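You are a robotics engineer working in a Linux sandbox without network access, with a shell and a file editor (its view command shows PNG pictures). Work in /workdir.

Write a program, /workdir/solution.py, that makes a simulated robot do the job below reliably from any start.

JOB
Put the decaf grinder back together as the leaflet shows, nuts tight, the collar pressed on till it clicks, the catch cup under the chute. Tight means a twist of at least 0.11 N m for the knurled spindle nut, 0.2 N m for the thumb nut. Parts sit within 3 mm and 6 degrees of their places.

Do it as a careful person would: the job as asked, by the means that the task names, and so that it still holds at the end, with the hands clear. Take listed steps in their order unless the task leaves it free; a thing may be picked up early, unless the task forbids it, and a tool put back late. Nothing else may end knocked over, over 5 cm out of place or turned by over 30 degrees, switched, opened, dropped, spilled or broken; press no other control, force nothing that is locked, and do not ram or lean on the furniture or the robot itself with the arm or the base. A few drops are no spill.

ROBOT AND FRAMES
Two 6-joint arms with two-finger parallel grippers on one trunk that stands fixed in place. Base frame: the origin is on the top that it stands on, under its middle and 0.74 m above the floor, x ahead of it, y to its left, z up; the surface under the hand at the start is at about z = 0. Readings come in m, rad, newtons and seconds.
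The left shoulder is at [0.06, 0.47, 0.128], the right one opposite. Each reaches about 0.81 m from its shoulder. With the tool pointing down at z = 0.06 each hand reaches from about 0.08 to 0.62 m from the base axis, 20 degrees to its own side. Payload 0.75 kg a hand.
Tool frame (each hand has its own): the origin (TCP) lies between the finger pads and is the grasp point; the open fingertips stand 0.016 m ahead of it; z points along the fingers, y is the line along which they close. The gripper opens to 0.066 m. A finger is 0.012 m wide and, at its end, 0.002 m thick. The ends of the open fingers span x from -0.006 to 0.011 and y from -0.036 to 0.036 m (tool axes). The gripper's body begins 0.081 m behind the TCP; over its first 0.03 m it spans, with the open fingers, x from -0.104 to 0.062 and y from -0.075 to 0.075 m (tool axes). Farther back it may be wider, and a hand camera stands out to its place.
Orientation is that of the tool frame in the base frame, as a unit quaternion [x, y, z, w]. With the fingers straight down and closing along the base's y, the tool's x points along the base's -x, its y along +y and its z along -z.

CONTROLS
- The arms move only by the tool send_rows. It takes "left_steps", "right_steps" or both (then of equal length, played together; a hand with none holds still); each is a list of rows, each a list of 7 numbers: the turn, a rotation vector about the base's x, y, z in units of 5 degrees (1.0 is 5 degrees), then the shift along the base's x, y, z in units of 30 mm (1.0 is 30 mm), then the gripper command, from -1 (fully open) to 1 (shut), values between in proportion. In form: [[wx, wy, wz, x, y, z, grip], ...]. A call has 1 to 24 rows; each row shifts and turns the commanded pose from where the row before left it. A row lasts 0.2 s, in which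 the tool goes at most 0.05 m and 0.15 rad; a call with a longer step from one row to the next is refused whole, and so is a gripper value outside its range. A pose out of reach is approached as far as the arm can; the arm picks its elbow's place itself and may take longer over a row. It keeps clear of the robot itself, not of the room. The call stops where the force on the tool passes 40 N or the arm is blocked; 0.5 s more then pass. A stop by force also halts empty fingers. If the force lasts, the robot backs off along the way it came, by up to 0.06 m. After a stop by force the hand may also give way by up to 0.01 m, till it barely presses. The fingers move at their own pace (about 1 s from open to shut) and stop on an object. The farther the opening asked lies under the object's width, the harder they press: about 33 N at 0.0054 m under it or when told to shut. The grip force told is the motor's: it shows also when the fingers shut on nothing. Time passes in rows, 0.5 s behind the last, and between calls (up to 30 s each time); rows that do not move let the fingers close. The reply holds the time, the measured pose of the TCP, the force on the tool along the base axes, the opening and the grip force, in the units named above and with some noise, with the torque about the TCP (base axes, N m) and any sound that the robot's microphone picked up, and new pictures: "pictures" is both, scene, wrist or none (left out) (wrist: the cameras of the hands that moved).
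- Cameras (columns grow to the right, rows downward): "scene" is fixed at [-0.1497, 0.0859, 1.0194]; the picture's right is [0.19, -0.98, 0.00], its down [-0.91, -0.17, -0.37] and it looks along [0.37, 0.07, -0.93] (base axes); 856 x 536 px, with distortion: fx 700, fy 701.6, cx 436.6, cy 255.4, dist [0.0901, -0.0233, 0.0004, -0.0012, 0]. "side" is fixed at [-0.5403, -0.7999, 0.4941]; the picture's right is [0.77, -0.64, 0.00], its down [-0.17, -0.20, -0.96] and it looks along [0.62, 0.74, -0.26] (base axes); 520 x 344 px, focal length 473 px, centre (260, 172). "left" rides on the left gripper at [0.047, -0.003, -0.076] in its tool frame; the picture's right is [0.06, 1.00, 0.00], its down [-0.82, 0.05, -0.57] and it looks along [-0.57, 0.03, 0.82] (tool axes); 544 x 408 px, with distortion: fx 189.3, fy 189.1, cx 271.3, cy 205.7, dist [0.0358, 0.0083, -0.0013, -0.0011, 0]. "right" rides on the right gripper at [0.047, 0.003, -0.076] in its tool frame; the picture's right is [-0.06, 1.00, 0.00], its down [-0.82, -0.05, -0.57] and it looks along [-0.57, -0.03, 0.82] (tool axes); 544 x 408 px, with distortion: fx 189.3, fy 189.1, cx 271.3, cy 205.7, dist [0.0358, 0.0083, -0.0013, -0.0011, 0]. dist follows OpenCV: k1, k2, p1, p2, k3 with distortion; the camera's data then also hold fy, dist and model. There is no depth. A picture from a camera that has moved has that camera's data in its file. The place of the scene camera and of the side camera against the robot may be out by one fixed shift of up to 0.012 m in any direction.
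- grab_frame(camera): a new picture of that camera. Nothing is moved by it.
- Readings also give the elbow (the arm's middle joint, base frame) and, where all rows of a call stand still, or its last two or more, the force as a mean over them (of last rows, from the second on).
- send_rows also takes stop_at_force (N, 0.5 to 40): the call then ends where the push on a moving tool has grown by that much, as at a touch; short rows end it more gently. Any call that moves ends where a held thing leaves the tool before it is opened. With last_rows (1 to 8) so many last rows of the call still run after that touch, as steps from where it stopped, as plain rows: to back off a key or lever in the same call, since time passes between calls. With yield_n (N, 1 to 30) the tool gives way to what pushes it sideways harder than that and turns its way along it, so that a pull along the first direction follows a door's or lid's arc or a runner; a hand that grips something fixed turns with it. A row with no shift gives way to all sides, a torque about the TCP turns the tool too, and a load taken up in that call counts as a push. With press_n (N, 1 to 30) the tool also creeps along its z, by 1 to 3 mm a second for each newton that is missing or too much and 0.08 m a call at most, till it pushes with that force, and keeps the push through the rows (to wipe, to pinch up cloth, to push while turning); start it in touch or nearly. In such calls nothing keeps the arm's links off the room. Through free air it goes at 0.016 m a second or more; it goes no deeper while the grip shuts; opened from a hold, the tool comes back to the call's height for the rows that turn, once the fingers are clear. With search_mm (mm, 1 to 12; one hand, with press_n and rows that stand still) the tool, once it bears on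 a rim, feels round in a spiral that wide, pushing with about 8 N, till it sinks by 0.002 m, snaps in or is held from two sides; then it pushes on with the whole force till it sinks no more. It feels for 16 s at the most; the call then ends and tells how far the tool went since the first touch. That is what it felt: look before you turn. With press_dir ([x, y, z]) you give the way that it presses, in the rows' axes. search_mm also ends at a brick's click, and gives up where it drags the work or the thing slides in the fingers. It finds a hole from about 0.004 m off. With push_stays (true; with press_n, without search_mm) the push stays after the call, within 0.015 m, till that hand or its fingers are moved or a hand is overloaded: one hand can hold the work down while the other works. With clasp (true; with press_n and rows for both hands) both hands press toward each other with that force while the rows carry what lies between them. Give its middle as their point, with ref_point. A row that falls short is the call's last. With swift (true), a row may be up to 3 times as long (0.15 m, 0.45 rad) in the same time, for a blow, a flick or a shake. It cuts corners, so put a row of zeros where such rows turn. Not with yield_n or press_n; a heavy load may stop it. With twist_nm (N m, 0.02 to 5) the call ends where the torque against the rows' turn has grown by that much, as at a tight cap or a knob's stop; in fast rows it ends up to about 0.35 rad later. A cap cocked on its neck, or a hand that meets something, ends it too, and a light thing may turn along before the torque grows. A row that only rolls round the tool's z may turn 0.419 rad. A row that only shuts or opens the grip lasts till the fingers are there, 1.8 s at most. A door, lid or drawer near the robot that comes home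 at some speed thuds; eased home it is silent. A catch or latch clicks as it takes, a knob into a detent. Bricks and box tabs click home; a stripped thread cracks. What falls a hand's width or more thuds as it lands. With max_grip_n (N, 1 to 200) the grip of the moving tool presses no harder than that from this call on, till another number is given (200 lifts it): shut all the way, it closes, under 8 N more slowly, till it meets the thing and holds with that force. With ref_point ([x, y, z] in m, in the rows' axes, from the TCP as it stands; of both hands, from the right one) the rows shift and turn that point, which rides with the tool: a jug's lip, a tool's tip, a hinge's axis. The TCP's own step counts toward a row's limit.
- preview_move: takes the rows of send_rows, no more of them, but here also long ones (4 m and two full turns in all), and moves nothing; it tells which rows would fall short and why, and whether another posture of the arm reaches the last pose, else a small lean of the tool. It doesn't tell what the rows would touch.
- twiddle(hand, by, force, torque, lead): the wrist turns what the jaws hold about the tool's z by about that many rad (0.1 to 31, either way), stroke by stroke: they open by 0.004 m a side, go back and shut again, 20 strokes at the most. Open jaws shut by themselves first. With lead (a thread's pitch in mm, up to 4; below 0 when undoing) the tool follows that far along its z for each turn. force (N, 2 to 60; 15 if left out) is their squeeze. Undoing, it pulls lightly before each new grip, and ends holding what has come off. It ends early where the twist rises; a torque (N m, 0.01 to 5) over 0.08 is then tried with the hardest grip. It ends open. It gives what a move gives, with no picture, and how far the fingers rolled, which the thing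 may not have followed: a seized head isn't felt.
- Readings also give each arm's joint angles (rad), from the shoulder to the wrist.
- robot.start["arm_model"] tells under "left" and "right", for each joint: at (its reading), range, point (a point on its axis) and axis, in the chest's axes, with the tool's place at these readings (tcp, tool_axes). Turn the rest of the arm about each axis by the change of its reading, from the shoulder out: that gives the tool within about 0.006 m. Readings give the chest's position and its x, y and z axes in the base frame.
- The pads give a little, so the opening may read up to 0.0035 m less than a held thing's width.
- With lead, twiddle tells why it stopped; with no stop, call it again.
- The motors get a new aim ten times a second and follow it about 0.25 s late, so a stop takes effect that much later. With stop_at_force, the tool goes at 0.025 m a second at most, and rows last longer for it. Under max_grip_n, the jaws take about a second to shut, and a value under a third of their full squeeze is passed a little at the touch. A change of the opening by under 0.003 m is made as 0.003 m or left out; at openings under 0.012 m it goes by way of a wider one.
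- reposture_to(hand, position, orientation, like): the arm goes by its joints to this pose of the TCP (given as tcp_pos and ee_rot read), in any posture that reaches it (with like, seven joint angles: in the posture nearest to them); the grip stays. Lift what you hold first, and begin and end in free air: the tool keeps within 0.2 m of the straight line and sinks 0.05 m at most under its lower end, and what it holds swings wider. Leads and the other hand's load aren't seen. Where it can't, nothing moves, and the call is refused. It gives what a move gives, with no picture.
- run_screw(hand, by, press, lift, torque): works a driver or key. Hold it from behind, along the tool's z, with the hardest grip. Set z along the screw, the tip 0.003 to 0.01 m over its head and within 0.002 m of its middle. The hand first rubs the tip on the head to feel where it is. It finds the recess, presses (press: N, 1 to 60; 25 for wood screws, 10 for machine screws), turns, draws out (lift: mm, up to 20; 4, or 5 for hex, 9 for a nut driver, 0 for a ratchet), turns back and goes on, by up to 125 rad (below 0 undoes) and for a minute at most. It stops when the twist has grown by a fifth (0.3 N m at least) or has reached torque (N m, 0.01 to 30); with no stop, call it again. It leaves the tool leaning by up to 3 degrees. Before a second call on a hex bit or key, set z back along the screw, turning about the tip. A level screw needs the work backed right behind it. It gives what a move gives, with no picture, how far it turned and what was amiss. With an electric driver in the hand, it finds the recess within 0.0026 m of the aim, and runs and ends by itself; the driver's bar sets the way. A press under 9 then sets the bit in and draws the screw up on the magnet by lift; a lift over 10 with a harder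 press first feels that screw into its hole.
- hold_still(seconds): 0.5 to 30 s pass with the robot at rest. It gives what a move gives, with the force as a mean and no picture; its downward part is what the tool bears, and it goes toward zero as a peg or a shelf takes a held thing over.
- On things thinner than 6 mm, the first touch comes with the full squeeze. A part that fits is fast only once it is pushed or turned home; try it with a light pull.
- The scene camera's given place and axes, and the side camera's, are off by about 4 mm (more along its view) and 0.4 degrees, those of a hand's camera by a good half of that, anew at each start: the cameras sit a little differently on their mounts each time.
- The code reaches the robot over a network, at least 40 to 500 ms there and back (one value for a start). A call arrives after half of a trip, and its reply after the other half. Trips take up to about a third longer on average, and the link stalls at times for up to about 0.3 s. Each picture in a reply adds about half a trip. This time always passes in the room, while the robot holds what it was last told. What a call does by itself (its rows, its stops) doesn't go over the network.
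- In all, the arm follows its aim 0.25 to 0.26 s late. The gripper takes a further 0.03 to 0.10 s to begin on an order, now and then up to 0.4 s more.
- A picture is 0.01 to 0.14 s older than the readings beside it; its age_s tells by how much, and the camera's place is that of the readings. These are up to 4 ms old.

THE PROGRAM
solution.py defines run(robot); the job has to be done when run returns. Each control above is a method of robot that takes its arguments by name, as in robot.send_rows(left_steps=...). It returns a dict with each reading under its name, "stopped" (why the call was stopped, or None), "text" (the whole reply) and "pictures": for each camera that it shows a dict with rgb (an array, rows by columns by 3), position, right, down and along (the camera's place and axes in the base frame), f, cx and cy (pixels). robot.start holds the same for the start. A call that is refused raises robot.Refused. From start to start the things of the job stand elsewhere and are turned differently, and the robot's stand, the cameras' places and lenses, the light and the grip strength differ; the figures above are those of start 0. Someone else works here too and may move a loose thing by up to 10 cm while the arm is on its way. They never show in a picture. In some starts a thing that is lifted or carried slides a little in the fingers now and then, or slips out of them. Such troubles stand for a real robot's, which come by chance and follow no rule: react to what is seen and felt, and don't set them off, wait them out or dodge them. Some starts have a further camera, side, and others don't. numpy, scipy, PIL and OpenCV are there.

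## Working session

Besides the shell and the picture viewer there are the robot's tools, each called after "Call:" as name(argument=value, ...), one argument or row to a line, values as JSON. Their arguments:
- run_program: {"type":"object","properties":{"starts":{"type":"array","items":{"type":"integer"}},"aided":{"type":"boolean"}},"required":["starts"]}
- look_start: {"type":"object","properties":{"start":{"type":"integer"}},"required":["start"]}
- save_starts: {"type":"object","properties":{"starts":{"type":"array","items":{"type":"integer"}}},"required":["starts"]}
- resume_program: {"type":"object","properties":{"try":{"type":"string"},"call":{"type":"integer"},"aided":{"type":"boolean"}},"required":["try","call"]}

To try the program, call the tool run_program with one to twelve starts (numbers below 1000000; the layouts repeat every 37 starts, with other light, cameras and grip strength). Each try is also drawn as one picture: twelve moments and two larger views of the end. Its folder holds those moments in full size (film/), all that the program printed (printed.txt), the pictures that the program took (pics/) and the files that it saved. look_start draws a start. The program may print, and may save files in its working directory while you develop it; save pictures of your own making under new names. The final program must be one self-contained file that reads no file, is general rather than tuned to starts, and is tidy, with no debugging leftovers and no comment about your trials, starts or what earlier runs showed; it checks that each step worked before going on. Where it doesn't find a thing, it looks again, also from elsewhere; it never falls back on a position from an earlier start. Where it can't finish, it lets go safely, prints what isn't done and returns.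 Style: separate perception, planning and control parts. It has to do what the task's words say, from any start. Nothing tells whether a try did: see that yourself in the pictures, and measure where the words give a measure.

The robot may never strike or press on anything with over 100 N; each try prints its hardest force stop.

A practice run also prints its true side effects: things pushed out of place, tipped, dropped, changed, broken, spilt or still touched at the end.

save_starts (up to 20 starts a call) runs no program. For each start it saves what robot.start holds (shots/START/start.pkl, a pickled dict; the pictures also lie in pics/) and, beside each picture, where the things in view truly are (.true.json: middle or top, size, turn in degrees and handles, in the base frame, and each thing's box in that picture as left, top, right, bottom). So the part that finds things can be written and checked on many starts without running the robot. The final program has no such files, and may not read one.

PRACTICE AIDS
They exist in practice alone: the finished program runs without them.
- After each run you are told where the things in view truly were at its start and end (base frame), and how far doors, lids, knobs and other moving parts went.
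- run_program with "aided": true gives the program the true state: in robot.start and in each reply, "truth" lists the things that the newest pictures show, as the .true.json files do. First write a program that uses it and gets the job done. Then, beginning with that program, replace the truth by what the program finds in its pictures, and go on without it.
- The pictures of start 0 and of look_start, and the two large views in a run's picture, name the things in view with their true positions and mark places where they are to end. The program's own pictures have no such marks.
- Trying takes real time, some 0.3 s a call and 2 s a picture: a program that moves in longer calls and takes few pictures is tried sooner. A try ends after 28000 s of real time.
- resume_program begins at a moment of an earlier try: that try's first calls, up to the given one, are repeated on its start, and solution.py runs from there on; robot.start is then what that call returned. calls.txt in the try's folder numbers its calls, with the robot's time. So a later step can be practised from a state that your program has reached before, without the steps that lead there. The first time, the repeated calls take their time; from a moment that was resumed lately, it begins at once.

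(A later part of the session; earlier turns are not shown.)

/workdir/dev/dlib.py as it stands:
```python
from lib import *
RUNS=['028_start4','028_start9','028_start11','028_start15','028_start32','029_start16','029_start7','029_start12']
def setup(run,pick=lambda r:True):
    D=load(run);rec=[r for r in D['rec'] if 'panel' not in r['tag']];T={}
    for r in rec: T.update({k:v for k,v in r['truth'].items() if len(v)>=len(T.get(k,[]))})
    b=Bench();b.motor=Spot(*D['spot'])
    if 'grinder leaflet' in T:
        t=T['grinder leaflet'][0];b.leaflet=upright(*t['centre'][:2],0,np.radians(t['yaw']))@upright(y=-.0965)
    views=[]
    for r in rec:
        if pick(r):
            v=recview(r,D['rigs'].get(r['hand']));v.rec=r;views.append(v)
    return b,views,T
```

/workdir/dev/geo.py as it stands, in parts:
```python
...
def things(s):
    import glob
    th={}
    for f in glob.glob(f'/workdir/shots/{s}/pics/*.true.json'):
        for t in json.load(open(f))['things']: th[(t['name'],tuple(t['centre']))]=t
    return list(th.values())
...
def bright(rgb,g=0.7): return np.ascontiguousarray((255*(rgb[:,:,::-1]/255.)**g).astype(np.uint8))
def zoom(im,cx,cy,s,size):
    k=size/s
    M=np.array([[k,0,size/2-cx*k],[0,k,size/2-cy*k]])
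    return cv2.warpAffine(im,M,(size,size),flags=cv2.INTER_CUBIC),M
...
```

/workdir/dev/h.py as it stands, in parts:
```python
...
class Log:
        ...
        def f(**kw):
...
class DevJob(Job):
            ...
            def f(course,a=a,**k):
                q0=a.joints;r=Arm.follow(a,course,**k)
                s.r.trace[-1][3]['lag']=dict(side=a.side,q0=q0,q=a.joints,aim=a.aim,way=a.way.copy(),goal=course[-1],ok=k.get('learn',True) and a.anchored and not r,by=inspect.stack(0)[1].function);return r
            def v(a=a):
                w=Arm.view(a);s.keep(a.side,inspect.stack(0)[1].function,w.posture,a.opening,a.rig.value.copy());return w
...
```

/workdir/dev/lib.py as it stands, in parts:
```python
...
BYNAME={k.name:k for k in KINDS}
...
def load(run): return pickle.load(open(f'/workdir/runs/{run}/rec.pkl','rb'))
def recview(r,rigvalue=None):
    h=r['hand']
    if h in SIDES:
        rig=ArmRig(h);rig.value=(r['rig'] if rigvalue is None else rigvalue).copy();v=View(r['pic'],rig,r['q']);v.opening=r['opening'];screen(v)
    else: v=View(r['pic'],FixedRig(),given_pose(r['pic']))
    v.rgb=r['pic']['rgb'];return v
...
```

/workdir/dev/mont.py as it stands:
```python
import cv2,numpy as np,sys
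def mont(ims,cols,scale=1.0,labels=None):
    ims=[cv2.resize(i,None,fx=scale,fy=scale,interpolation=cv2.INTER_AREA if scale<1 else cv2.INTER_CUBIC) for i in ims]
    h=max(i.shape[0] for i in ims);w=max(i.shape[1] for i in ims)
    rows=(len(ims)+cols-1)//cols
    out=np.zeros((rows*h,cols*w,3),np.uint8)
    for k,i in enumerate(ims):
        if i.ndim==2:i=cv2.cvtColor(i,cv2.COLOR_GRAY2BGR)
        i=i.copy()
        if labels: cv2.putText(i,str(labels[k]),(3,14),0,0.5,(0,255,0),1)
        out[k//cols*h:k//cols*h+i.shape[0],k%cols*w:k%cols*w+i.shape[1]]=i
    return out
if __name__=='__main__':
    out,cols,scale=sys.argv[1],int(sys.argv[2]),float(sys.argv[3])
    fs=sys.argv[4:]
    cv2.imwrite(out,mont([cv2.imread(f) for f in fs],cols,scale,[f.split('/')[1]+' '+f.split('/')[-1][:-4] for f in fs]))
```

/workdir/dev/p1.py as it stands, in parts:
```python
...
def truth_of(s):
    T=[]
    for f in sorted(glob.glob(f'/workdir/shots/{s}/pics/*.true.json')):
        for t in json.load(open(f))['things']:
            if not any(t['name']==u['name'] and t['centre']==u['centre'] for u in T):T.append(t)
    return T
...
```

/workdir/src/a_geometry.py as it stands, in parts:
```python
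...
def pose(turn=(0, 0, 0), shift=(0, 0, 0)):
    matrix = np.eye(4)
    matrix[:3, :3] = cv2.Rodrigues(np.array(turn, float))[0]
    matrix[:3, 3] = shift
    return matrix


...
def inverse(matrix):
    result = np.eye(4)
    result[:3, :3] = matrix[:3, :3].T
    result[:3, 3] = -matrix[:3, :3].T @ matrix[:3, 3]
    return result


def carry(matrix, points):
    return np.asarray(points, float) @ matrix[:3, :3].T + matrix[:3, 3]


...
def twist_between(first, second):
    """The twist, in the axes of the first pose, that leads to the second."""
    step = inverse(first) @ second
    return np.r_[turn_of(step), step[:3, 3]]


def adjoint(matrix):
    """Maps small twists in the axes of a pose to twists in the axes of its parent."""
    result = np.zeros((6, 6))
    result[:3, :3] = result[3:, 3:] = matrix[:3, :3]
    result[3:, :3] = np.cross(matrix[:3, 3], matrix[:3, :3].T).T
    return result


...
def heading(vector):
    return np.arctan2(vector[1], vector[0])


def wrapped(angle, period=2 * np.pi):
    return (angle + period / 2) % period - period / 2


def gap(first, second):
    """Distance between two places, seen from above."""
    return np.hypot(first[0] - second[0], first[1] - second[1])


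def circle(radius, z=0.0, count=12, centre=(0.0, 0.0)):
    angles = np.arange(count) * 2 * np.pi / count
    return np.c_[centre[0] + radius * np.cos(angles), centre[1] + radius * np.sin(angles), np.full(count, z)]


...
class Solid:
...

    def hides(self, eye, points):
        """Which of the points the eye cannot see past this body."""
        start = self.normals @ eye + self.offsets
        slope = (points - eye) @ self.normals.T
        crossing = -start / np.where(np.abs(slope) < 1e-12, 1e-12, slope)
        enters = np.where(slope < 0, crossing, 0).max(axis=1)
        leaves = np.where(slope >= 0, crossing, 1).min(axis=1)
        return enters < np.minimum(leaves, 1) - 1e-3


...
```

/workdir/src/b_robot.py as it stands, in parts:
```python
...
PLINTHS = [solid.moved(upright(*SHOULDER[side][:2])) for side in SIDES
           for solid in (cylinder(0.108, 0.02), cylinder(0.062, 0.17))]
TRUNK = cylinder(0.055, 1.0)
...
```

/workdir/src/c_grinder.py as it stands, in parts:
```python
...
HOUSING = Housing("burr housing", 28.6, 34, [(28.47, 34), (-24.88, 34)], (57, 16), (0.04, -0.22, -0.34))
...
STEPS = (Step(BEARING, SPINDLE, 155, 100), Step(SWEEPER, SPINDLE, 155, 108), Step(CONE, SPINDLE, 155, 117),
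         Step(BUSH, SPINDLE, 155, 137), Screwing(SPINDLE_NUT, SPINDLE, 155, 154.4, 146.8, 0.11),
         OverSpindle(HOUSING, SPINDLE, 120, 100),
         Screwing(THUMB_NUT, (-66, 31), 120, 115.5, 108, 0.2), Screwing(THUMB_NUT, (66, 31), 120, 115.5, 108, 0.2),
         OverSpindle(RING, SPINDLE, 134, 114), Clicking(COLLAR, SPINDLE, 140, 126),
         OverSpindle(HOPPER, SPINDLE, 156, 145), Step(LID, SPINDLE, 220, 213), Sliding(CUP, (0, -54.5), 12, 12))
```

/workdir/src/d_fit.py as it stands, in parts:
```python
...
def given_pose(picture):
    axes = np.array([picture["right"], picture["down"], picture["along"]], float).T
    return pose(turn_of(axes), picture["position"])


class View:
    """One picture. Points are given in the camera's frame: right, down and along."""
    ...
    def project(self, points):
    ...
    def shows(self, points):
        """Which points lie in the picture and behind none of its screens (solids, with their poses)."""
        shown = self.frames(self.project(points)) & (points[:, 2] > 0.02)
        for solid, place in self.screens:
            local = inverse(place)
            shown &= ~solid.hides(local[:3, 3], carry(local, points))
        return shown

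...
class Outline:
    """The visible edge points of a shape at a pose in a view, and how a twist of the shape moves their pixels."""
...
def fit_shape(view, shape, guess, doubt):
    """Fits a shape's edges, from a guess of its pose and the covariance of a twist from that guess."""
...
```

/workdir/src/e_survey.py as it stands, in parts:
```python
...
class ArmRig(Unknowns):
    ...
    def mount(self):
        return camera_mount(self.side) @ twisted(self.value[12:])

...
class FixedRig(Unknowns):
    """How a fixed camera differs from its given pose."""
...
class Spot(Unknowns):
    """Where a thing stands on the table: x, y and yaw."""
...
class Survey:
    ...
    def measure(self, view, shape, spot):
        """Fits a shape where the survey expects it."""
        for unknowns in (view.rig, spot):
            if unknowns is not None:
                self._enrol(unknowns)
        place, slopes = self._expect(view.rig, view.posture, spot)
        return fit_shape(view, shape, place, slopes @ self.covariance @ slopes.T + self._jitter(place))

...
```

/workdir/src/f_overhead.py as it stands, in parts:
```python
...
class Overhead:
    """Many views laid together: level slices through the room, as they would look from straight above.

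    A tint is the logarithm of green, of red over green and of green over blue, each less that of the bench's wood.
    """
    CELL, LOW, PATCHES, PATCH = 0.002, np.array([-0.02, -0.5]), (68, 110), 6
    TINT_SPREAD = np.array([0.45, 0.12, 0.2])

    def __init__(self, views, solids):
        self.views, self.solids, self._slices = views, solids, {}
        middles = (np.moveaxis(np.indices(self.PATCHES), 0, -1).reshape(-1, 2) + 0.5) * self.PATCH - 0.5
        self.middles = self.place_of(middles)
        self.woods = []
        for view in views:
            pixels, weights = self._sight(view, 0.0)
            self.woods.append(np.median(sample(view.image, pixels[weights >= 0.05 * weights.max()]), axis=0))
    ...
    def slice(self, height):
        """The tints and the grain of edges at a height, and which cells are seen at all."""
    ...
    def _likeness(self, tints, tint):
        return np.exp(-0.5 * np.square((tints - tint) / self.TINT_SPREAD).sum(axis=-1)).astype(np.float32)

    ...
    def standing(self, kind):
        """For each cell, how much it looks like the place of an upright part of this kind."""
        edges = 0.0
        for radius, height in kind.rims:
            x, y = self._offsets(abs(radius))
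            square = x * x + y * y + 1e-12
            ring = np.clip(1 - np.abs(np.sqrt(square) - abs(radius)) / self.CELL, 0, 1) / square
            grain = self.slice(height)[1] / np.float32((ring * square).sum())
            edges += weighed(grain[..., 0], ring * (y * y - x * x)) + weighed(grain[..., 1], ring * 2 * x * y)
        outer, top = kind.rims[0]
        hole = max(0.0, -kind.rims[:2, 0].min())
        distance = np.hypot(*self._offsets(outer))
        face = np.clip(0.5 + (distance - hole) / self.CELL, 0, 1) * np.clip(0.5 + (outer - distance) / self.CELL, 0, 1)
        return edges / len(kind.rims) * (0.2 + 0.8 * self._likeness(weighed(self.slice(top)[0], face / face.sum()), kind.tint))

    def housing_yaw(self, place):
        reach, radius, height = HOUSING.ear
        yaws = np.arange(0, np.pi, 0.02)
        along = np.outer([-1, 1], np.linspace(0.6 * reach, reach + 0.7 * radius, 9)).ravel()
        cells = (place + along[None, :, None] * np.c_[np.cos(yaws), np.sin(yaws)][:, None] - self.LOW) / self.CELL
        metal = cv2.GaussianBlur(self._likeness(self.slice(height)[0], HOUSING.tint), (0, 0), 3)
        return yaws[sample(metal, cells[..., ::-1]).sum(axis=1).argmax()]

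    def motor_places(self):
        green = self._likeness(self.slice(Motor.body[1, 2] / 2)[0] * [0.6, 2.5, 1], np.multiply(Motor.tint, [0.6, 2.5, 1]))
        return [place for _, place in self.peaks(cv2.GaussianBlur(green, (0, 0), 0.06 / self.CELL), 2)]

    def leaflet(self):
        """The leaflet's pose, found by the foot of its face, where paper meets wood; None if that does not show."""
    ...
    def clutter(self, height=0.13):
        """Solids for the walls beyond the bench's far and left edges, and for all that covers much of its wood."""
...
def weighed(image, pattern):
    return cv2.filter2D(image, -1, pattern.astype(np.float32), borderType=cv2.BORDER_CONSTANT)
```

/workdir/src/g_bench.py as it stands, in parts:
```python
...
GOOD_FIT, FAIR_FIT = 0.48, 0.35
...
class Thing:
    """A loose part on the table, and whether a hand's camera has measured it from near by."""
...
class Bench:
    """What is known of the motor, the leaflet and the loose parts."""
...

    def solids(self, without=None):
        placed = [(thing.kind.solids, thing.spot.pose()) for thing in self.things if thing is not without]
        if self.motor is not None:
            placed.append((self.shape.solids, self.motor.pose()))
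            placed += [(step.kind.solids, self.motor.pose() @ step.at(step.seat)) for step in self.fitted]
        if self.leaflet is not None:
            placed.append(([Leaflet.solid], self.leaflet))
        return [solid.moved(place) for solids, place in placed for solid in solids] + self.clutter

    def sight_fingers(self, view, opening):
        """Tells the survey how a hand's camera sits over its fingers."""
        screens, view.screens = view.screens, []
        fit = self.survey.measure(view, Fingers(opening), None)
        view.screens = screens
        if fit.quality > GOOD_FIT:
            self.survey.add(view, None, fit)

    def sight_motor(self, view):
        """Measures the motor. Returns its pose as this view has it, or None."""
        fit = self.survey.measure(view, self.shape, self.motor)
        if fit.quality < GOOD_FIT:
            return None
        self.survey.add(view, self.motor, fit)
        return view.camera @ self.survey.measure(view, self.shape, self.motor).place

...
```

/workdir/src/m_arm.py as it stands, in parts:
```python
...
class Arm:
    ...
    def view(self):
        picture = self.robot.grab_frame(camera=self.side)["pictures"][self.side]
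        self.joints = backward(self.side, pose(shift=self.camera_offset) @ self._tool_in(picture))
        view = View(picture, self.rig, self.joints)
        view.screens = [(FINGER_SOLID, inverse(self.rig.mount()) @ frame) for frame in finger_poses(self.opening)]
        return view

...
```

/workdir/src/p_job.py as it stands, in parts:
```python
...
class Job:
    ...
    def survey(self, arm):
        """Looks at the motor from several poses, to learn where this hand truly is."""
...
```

```bash
cd /workdir && python3 - <<'E'
p='src/f_overhead.py';s=open(p).read()
s=s.replace('''        return edges / len(kind.rims) * (0.2 + 0.8 * self._likeness(weighed(self.slice(top)[0], face / face.sum()), kind.tint))
''','''        tints, glaring = weighed(self.slice(top)[0], face / face.sum()), 0.6 * np.array(kind.tint) + 0.4 * self.GLARE
        colour = np.maximum(self._likeness(tints, kind.tint), 0.7 * self._likeness(tints, glaring))
        return edges / len(kind.rims) * (0.2 + 0.8 * colour)
''').replace("    TINT_SPREAD = np.array([0.45, 0.12, 0.2])\n","    TINT_SPREAD, GLARE = np.array([0.45, 0.12, 0.2]), np.array([0.7, -0.27, -0.35])\n")
open(p,'w').write(s)
p='src/g_bench.py';s=open(p).read()
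s=s.replace('''    def sight_fingers(self''','''    def _overhead(self, views):
        return Overhead(views, [*self.solids(clutter=False), *PLINTHS, TRUNK])

    def find_motor(self, view):
        """Looks for the motor anywhere in a view. Tells whether it is found."""
        for place in self._overhead([view]).motor_places():
            spots = [Spot(*place, yaw, spread=0.015, yaw_spread=0.08) for yaw in np.arange(0, 2 * np.pi, np.pi / 12)]
            fit, spot = max(((self.survey.measure(view, self.shape, spot), spot) for spot in spots), key=lambda pair: pair[0].quality)
            self.last = fit.quality
            if fit.quality > GOOD_FIT:
                seen = view.camera @ fit.place
                self.motor = Spot(*seen[:2, 3], heading(seen[:, 0]))
                return self.sight_motor(view) is not None
        return False

    def take_stock(self, views, kinds):
        """Finds these loose parts anew, and the first time also all else that stands in the way."""
        self.things = []
        if self.leaflet is None:
            self.leaflet = self._overhead(views).leaflet()
        overhead, missing = self._overhead(views), list(kinds)
        peaks = [(score, place, kind) for kind in set(kinds) for score, place in overhead.peaks(overhead.standing(kind), 6)]
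        for score, place, kind in sorted(peaks, key=lambda peak: -peak[0]):
            if kind in missing and score > 0.17 and all(solid.gap([*place, 0.002]) > kind.radius / 2 for solid in self.solids()):
                missing.remove(kind)
                self.things.append(Thing(kind, Spot(*place, overhead.housing_yaw(place) if kind is HOUSING else 0.0)))
                self.things[-1].score = score
        if not self.clutter:
            self.clutter = self._overhead(views).clutter()

    def sight_fingers(self''',1)
s=s.replace("def solids(self, without=None):","def solids(self, without=None, clutter=True):").replace("for solid in solids] + self.clutter","for solid in solids] + (self.clutter if clutter else [])")
open(p,'w').write(s)
p='src/a_geometry.py';s=open(p).read()
s=s.replace('''    def hides(self, eye''','''    def gap(self, point):
        return (self.normals @ point + self.offsets).max()

    def hides(self, eye''')
open(p,'w').write(s)
E
cd dev; cat > d6.py <<'E'
from dlib import *
for run in RUNS:
    b,V,T=setup(run,lambda r:r['hand']!='scene');tl=b.leaflet;b.leaflet=None;t0=time.time()
    b.take_stock(V,[s.kind for s in STEPS])
    print(run,len(b.things),' '.join(f"{t.kind.name.split()[-1][:4]} {t.score:.2f}/{min(gap(t.spot.value,u['centre']) for u in T[t.kind.name])*1000:.0f}" for t in b.things[-6:]),max(min(gap(t.spot.value,u['centre']) for u in T[t.kind.name]) for t in b.things).round(3),f'{time.time()-t0:.1f}s')
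E
python3 d6.py; cat > d7.py <<'E'
from dlib import *
from p1 import truth_of
def test(tag,v,m):
    b=Bench();t0=time.time();ok=b.find_motor(v);g=b._overhead([v]) if 0 else None
    print(tag,ok,round(getattr(b,'last',0),2),(np.r_[b.motor.value[:2]-m['centre'][:2],wrapped(b.motor.value[2]-np.radians(m['yaw']))]*1000).round() if ok else '',f'{time.time()-t0:.1f}s',end=' | ')
for run in RUNS:
    b,V,T=setup(run,lambda r:r['hand']=='scene');test(run,V[0],T['grinder motor'][0])
print()
for s in range(40):
    st=pickle.load(open(f'/workdir/shots/{s}/start.pkl','rb'));p=st['pictures']['scene']
    test(s,View(p,FixedRig(),given_pose(p)),[t for t in truth_of(s) if t['name']=='grinder motor'][0])
E
python3 d7.py
```

```text
028_start4 13 nut 0.45/9 bush 0.43/6 nut 0.40/8 coll 0.39/8 lid 0.38/12 nut 0.33/12 0.012 9.7s
028_start9 13 nut 0.49/4 hopp 0.49/4 nut 0.48/3 bear 0.44/2 lid 0.43/3 coll 0.37/2 0.004 9.7s
028_start11 13 cup 0.53/3 nut 0.53/3 nut 0.50/5 coll 0.41/1 lid 0.41/3 nut 0.25/4 0.005 9.5s
028_start15 13 swee 0.47/3 cup 0.46/1 nut 0.46/3 lid 0.45/2 bush 0.29/2 nut 0.19/2 0.004 9.6s
028_start32 13 bear 0.50/1 bush 0.49/1 swee 0.45/0 coll 0.43/1 lid 0.41/1 cup 0.33/2 0.002 9.1s
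029_start16 13 swee 0.41/7 nut 0.39/8 bear 0.39/9 lid 0.38/7 bush 0.37/9 hopp 0.31/9 0.011 7.9s
029_start7 13 nut 0.48/5 hopp 0.48/2 nut 0.45/4 lid 0.43/5 coll 0.41/4 bear 0.38/5 0.005 8.6s
029_start12 13 nut 0.51/0 cup 0.48/2 bear 0.46/1 lid 0.45/3 coll 0.43/3 nut 0.41/2 0.004 8.2s
028_start4 True 0.74 [4. 4. 3.] 0.9s | 028_start9 True 0.98 [ 1. -6.  8.] 0.8s | 028_start11 True 0.99 [-1. -3. -5.] 0.8s | 028_start15 True 0.98 [-4.  5. -8.] 0.8s | 028_start32 True 0.99 [ -5.  -6. -10.] 0.6s | 029_start16 True 0.98 [ 5.  1. -3.] 0.7s | 029_start7 True 0.93 [6. 1. 6.] 0.8s | 029_start12 True 1.0 [3. 4. 7.] 0.8s | 
0 True 0.96 [-2. -8. -8.] 0.8s | 1 True 0.95 [-0. -9.  1.] 0.7s | 2 False 0  0.1s | 3 True 0.72 [-11.  -3.  -4.] 0.7s | 4 True 0.77 [4. 5. 2.] 1.0s | 5 True 0.99 [-8. -2.  3.] 0.8s | 6 True 0.79 [-2.  6.  0.] 0.7s | 7 True 0.77 [7. 1. 5.] 0.8s | 8 True 0.67 [-5.  3. -8.] 0.8s | 9 True 0.97 [ 2. -7.  9.] 0.9s | 10 True 0.77 [13. -1.  4.] 0.7s | 11 True 0.98 [-2. -3. -5.] 0.8s | 12 True 1.0 [4. 3. 7.] 0.8s | 13 True 0.86 [-3. -5. -2.] 0.8s | 14 True 0.85 [-6. -7. 19.] 0.8s | 15 True 0.53 [   56.   -38. -1581.] 0.8s | 16 True 0.98 [ 5.  1. -4.] 0.7s | 17 True 0.81 [ 4. -2.  8.] 0.9s | 18 True 0.89 [8. 1. 4.] 0.8s | 19 True 0.81 [ 8. -5.  0.] 0.9s | 20 True 0.75 [ 11.   3. -13.] 0.8s | 21 True 0.98 [  7. -14.  -9.] 0.8s | 22 True 1.0 [ 4.  5. -2.] 0.8s | 23 True 0.99 [ -3. -14.  -3.] 0.8s | 24 True 0.61 [-8. -1.  5.] 0.8s | 25 True 0.72 [-8.  1.  2.] 0.9s | 26 False 0.43  0.6s | 27 True 0.96 [ 4.  1. -6.] 0.8s | 28 True 0.91 [-11.  -5.   5.] 0.7s | 29 True 0.99 [-2. -8. 15.] 0.9s | 30 True 0.91 [-15.   1.   9.] 0.8s | 31 True 0.79 [ 7. -0. -1.] 0.9s | 32 False 0.37  0.7s | 33 True 0.86 [ 4. -0.  1.] 0.8s | 34 True 0.98 [ 7. -1.  6.] 0.8s | 35 True 0.84 [-3.  3.  5.] 0.9s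 | 36 True 0.83 [-1.  5. -2.] 0.9s | 37 True 0.96 [-9.  0. -1.] 0.8s | 38 True 0.6 [  403.   207. -3101.] 1.7s | 39 True 0.97 [-2. -4. 10.] 0.9s | 
```

```bash
cd /workdir/dev; sed -i 's/            if fit.quality > GOOD_FIT:\n                seen/XX/' ../src/g_bench.py; cat > l1.py <<'E'
from lib import *
for run in sys.argv[1:]:
    D=load(run)['rec'];ref=None;last=None
    for i,r in enumerate(D):
        if not r['tag'].startswith('check_load'):
            if r['tag'].startswith('pick'): ref=None
            continue
        kind=BYNAME[r['tag'][11:]];v=recview(r)
        if ref is None: held=r['held'];print();print(run[:3],kind.name[:12],end=': ')
        fp=adjoint(inverse(held)@pose(shift=carry(held,[0,0,(kind.tip+kind.height)/2])))
        slid=fp@np.diag(np.square([0.005,0.08,0.06,0.002,0.0004,0.004]))@fp.T
        guess=inverse(v.rig.mount())@held;f=fit_shape(v,kind,guess,slid)
        o=Outline(v,kind,guess);tw=twist_between(guess,f.place);d=o.outward_motion@tw
        if ref is None: ref=d;print(f'[{np.sqrt((d**2).mean()):.2f} q{f.quality:.2f}]',end=' ')
        elif len(d)==len(ref): print(f'{np.sqrt(((d-ref)**2).mean()):.2f}({np.sqrt((d**2).mean()):.2f})q{f.quality:.1f}',end=' ')
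        else: print(f'({np.sqrt((d**2).mean()):.2f})q{f.quality:.1f}',end=' ')
E
python3 l1.py 023_start0 024_start0 026_start2 027_start2
```

```text
023 brass bearin: [0.79 q0.73] 0.50(0.77)q0.8 0.60(0.72)q0.8 
024 brass bearin: [0.24 q0.83] 0.71(0.91)q0.8 0.64(0.86)q0.8 
024 sweeper: [0.47 q0.86] 0.24(0.68)q0.7 0.45(0.62)q0.6 
024 cone burr: [0.27 q0.85] 0.07(0.28)q0.8 0.07(0.25)q0.7 
024 red bush: [0.44 q0.87] 0.16(0.54)q0.8 0.21(0.57)q0.7 
024 knurled spin: [0.75 q0.69] 1.13(1.17)q0.5 1.14(1.09)q0.4 
024 burr housing: [0.44 q0.73] 0.45(0.33)q0.7 0.51(0.38)q0.7 
024 thumb nut: [0.32 q1.00] 0.16(0.37)q1.0 
024 thumb nut: [1.75 q0.73] 1.14(1.09)q1.0 1.23(1.07)q0.9 
024 thumb nut: [1.47 q0.63] 1.48(0.39)q0.9 0.08(1.48)q0.8 
024 ring burr: [0.19 q0.75] 0.49(0.42)q0.8 0.13(0.30)q0.8 
024 grind collar: [0.91 q0.66] 0.23(1.00)q0.7 0.29(0.66)q0.7 
024 bean hopper: [0.25 q0.87] 0.03(0.27)q0.8 
026 burr housing: [0.48 q0.82] (27.73)q0.2 
026 burr housing: [0.55 q0.85] 0.10(0.61)q0.8 0.15(0.64)q0.8 
026 thumb nut: [0.69 q0.82] 0.13(0.59)q0.8 0.34(0.57)q0.8 
026 ring burr: [0.72 q0.83] 0.57(0.61)q0.9 0.07(0.69)q0.8 
027 burr housing: [0.43 q0.82] 0.20(0.45)q0.8 0.07(0.45)q0.8 
027 ring burr: [0.36 q0.81] 0.57(0.88)q0.8 0.10(0.34)q0.8 
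027 grind collar: [0.47 q0.70] 1.37(1.68)q0.6 1.33(1.65)q0.6 
027 bean hopper: [0.69 q0.95] 1.05(0.96)q0.8 1.03(0.96)q0.8 
027 knobbed lid: [0.36 q0.68] 0.56(0.86)q0.7 
027 knobbed lid: [0.40 q0.73] 0.11(0.48)q0.6 0.16(0.51)q0.7 
027 catch cup: [1.22 q0.70] 1.48(2.21)q0.7 1.08(1.55)q0.7 1.26(1.78)q0.6 1.10(1.84)q0.7 1.03(1.85)q0.6 
```

```bash
cd /workdir/dev; cat > c1.py <<'E'
from dlib import *
C=[]
for run in RUNS:
    b,V,T=setup(run,lambda r:r['hand']=='left' or 'survey' in r['tag'])
    for v in V:
        P=inverse(v.camera)@b.motor.pose();eye=inverse(P)[:3,3];tip=np.array([0,-.042,.082]);c=carry(P,tip[None]);d=eye-tip
        if v.shows(c)[0] and eye[1]<-.02: C.append((np.hypot(d[0],0)/np.linalg.norm(d)/c[0,2],v,P))
ims=[]
for _,v,P in sorted(C,key=lambda c:-c[0])[:8]:
    u=v.project(carry(P,[0,-.036,.084]));im,M=zoom(bright(v.rgb),*u,60,400)
    for y in (-.0185,-.03,-.04,-.05):
        for z in (.07,.08,.09,.1):
            q=M@np.r_[v.project(carry(P,[0,y,z])),1];cv2.circle(im,tuple(q.astype(int)),2,(0,255,0) if z>.075 else (0,0,255),-1)
    ims.append(im)
cv2.imwrite('v/a.png',mont(ims,4))
E
python3 c1.py
```

```text
(no output)
```

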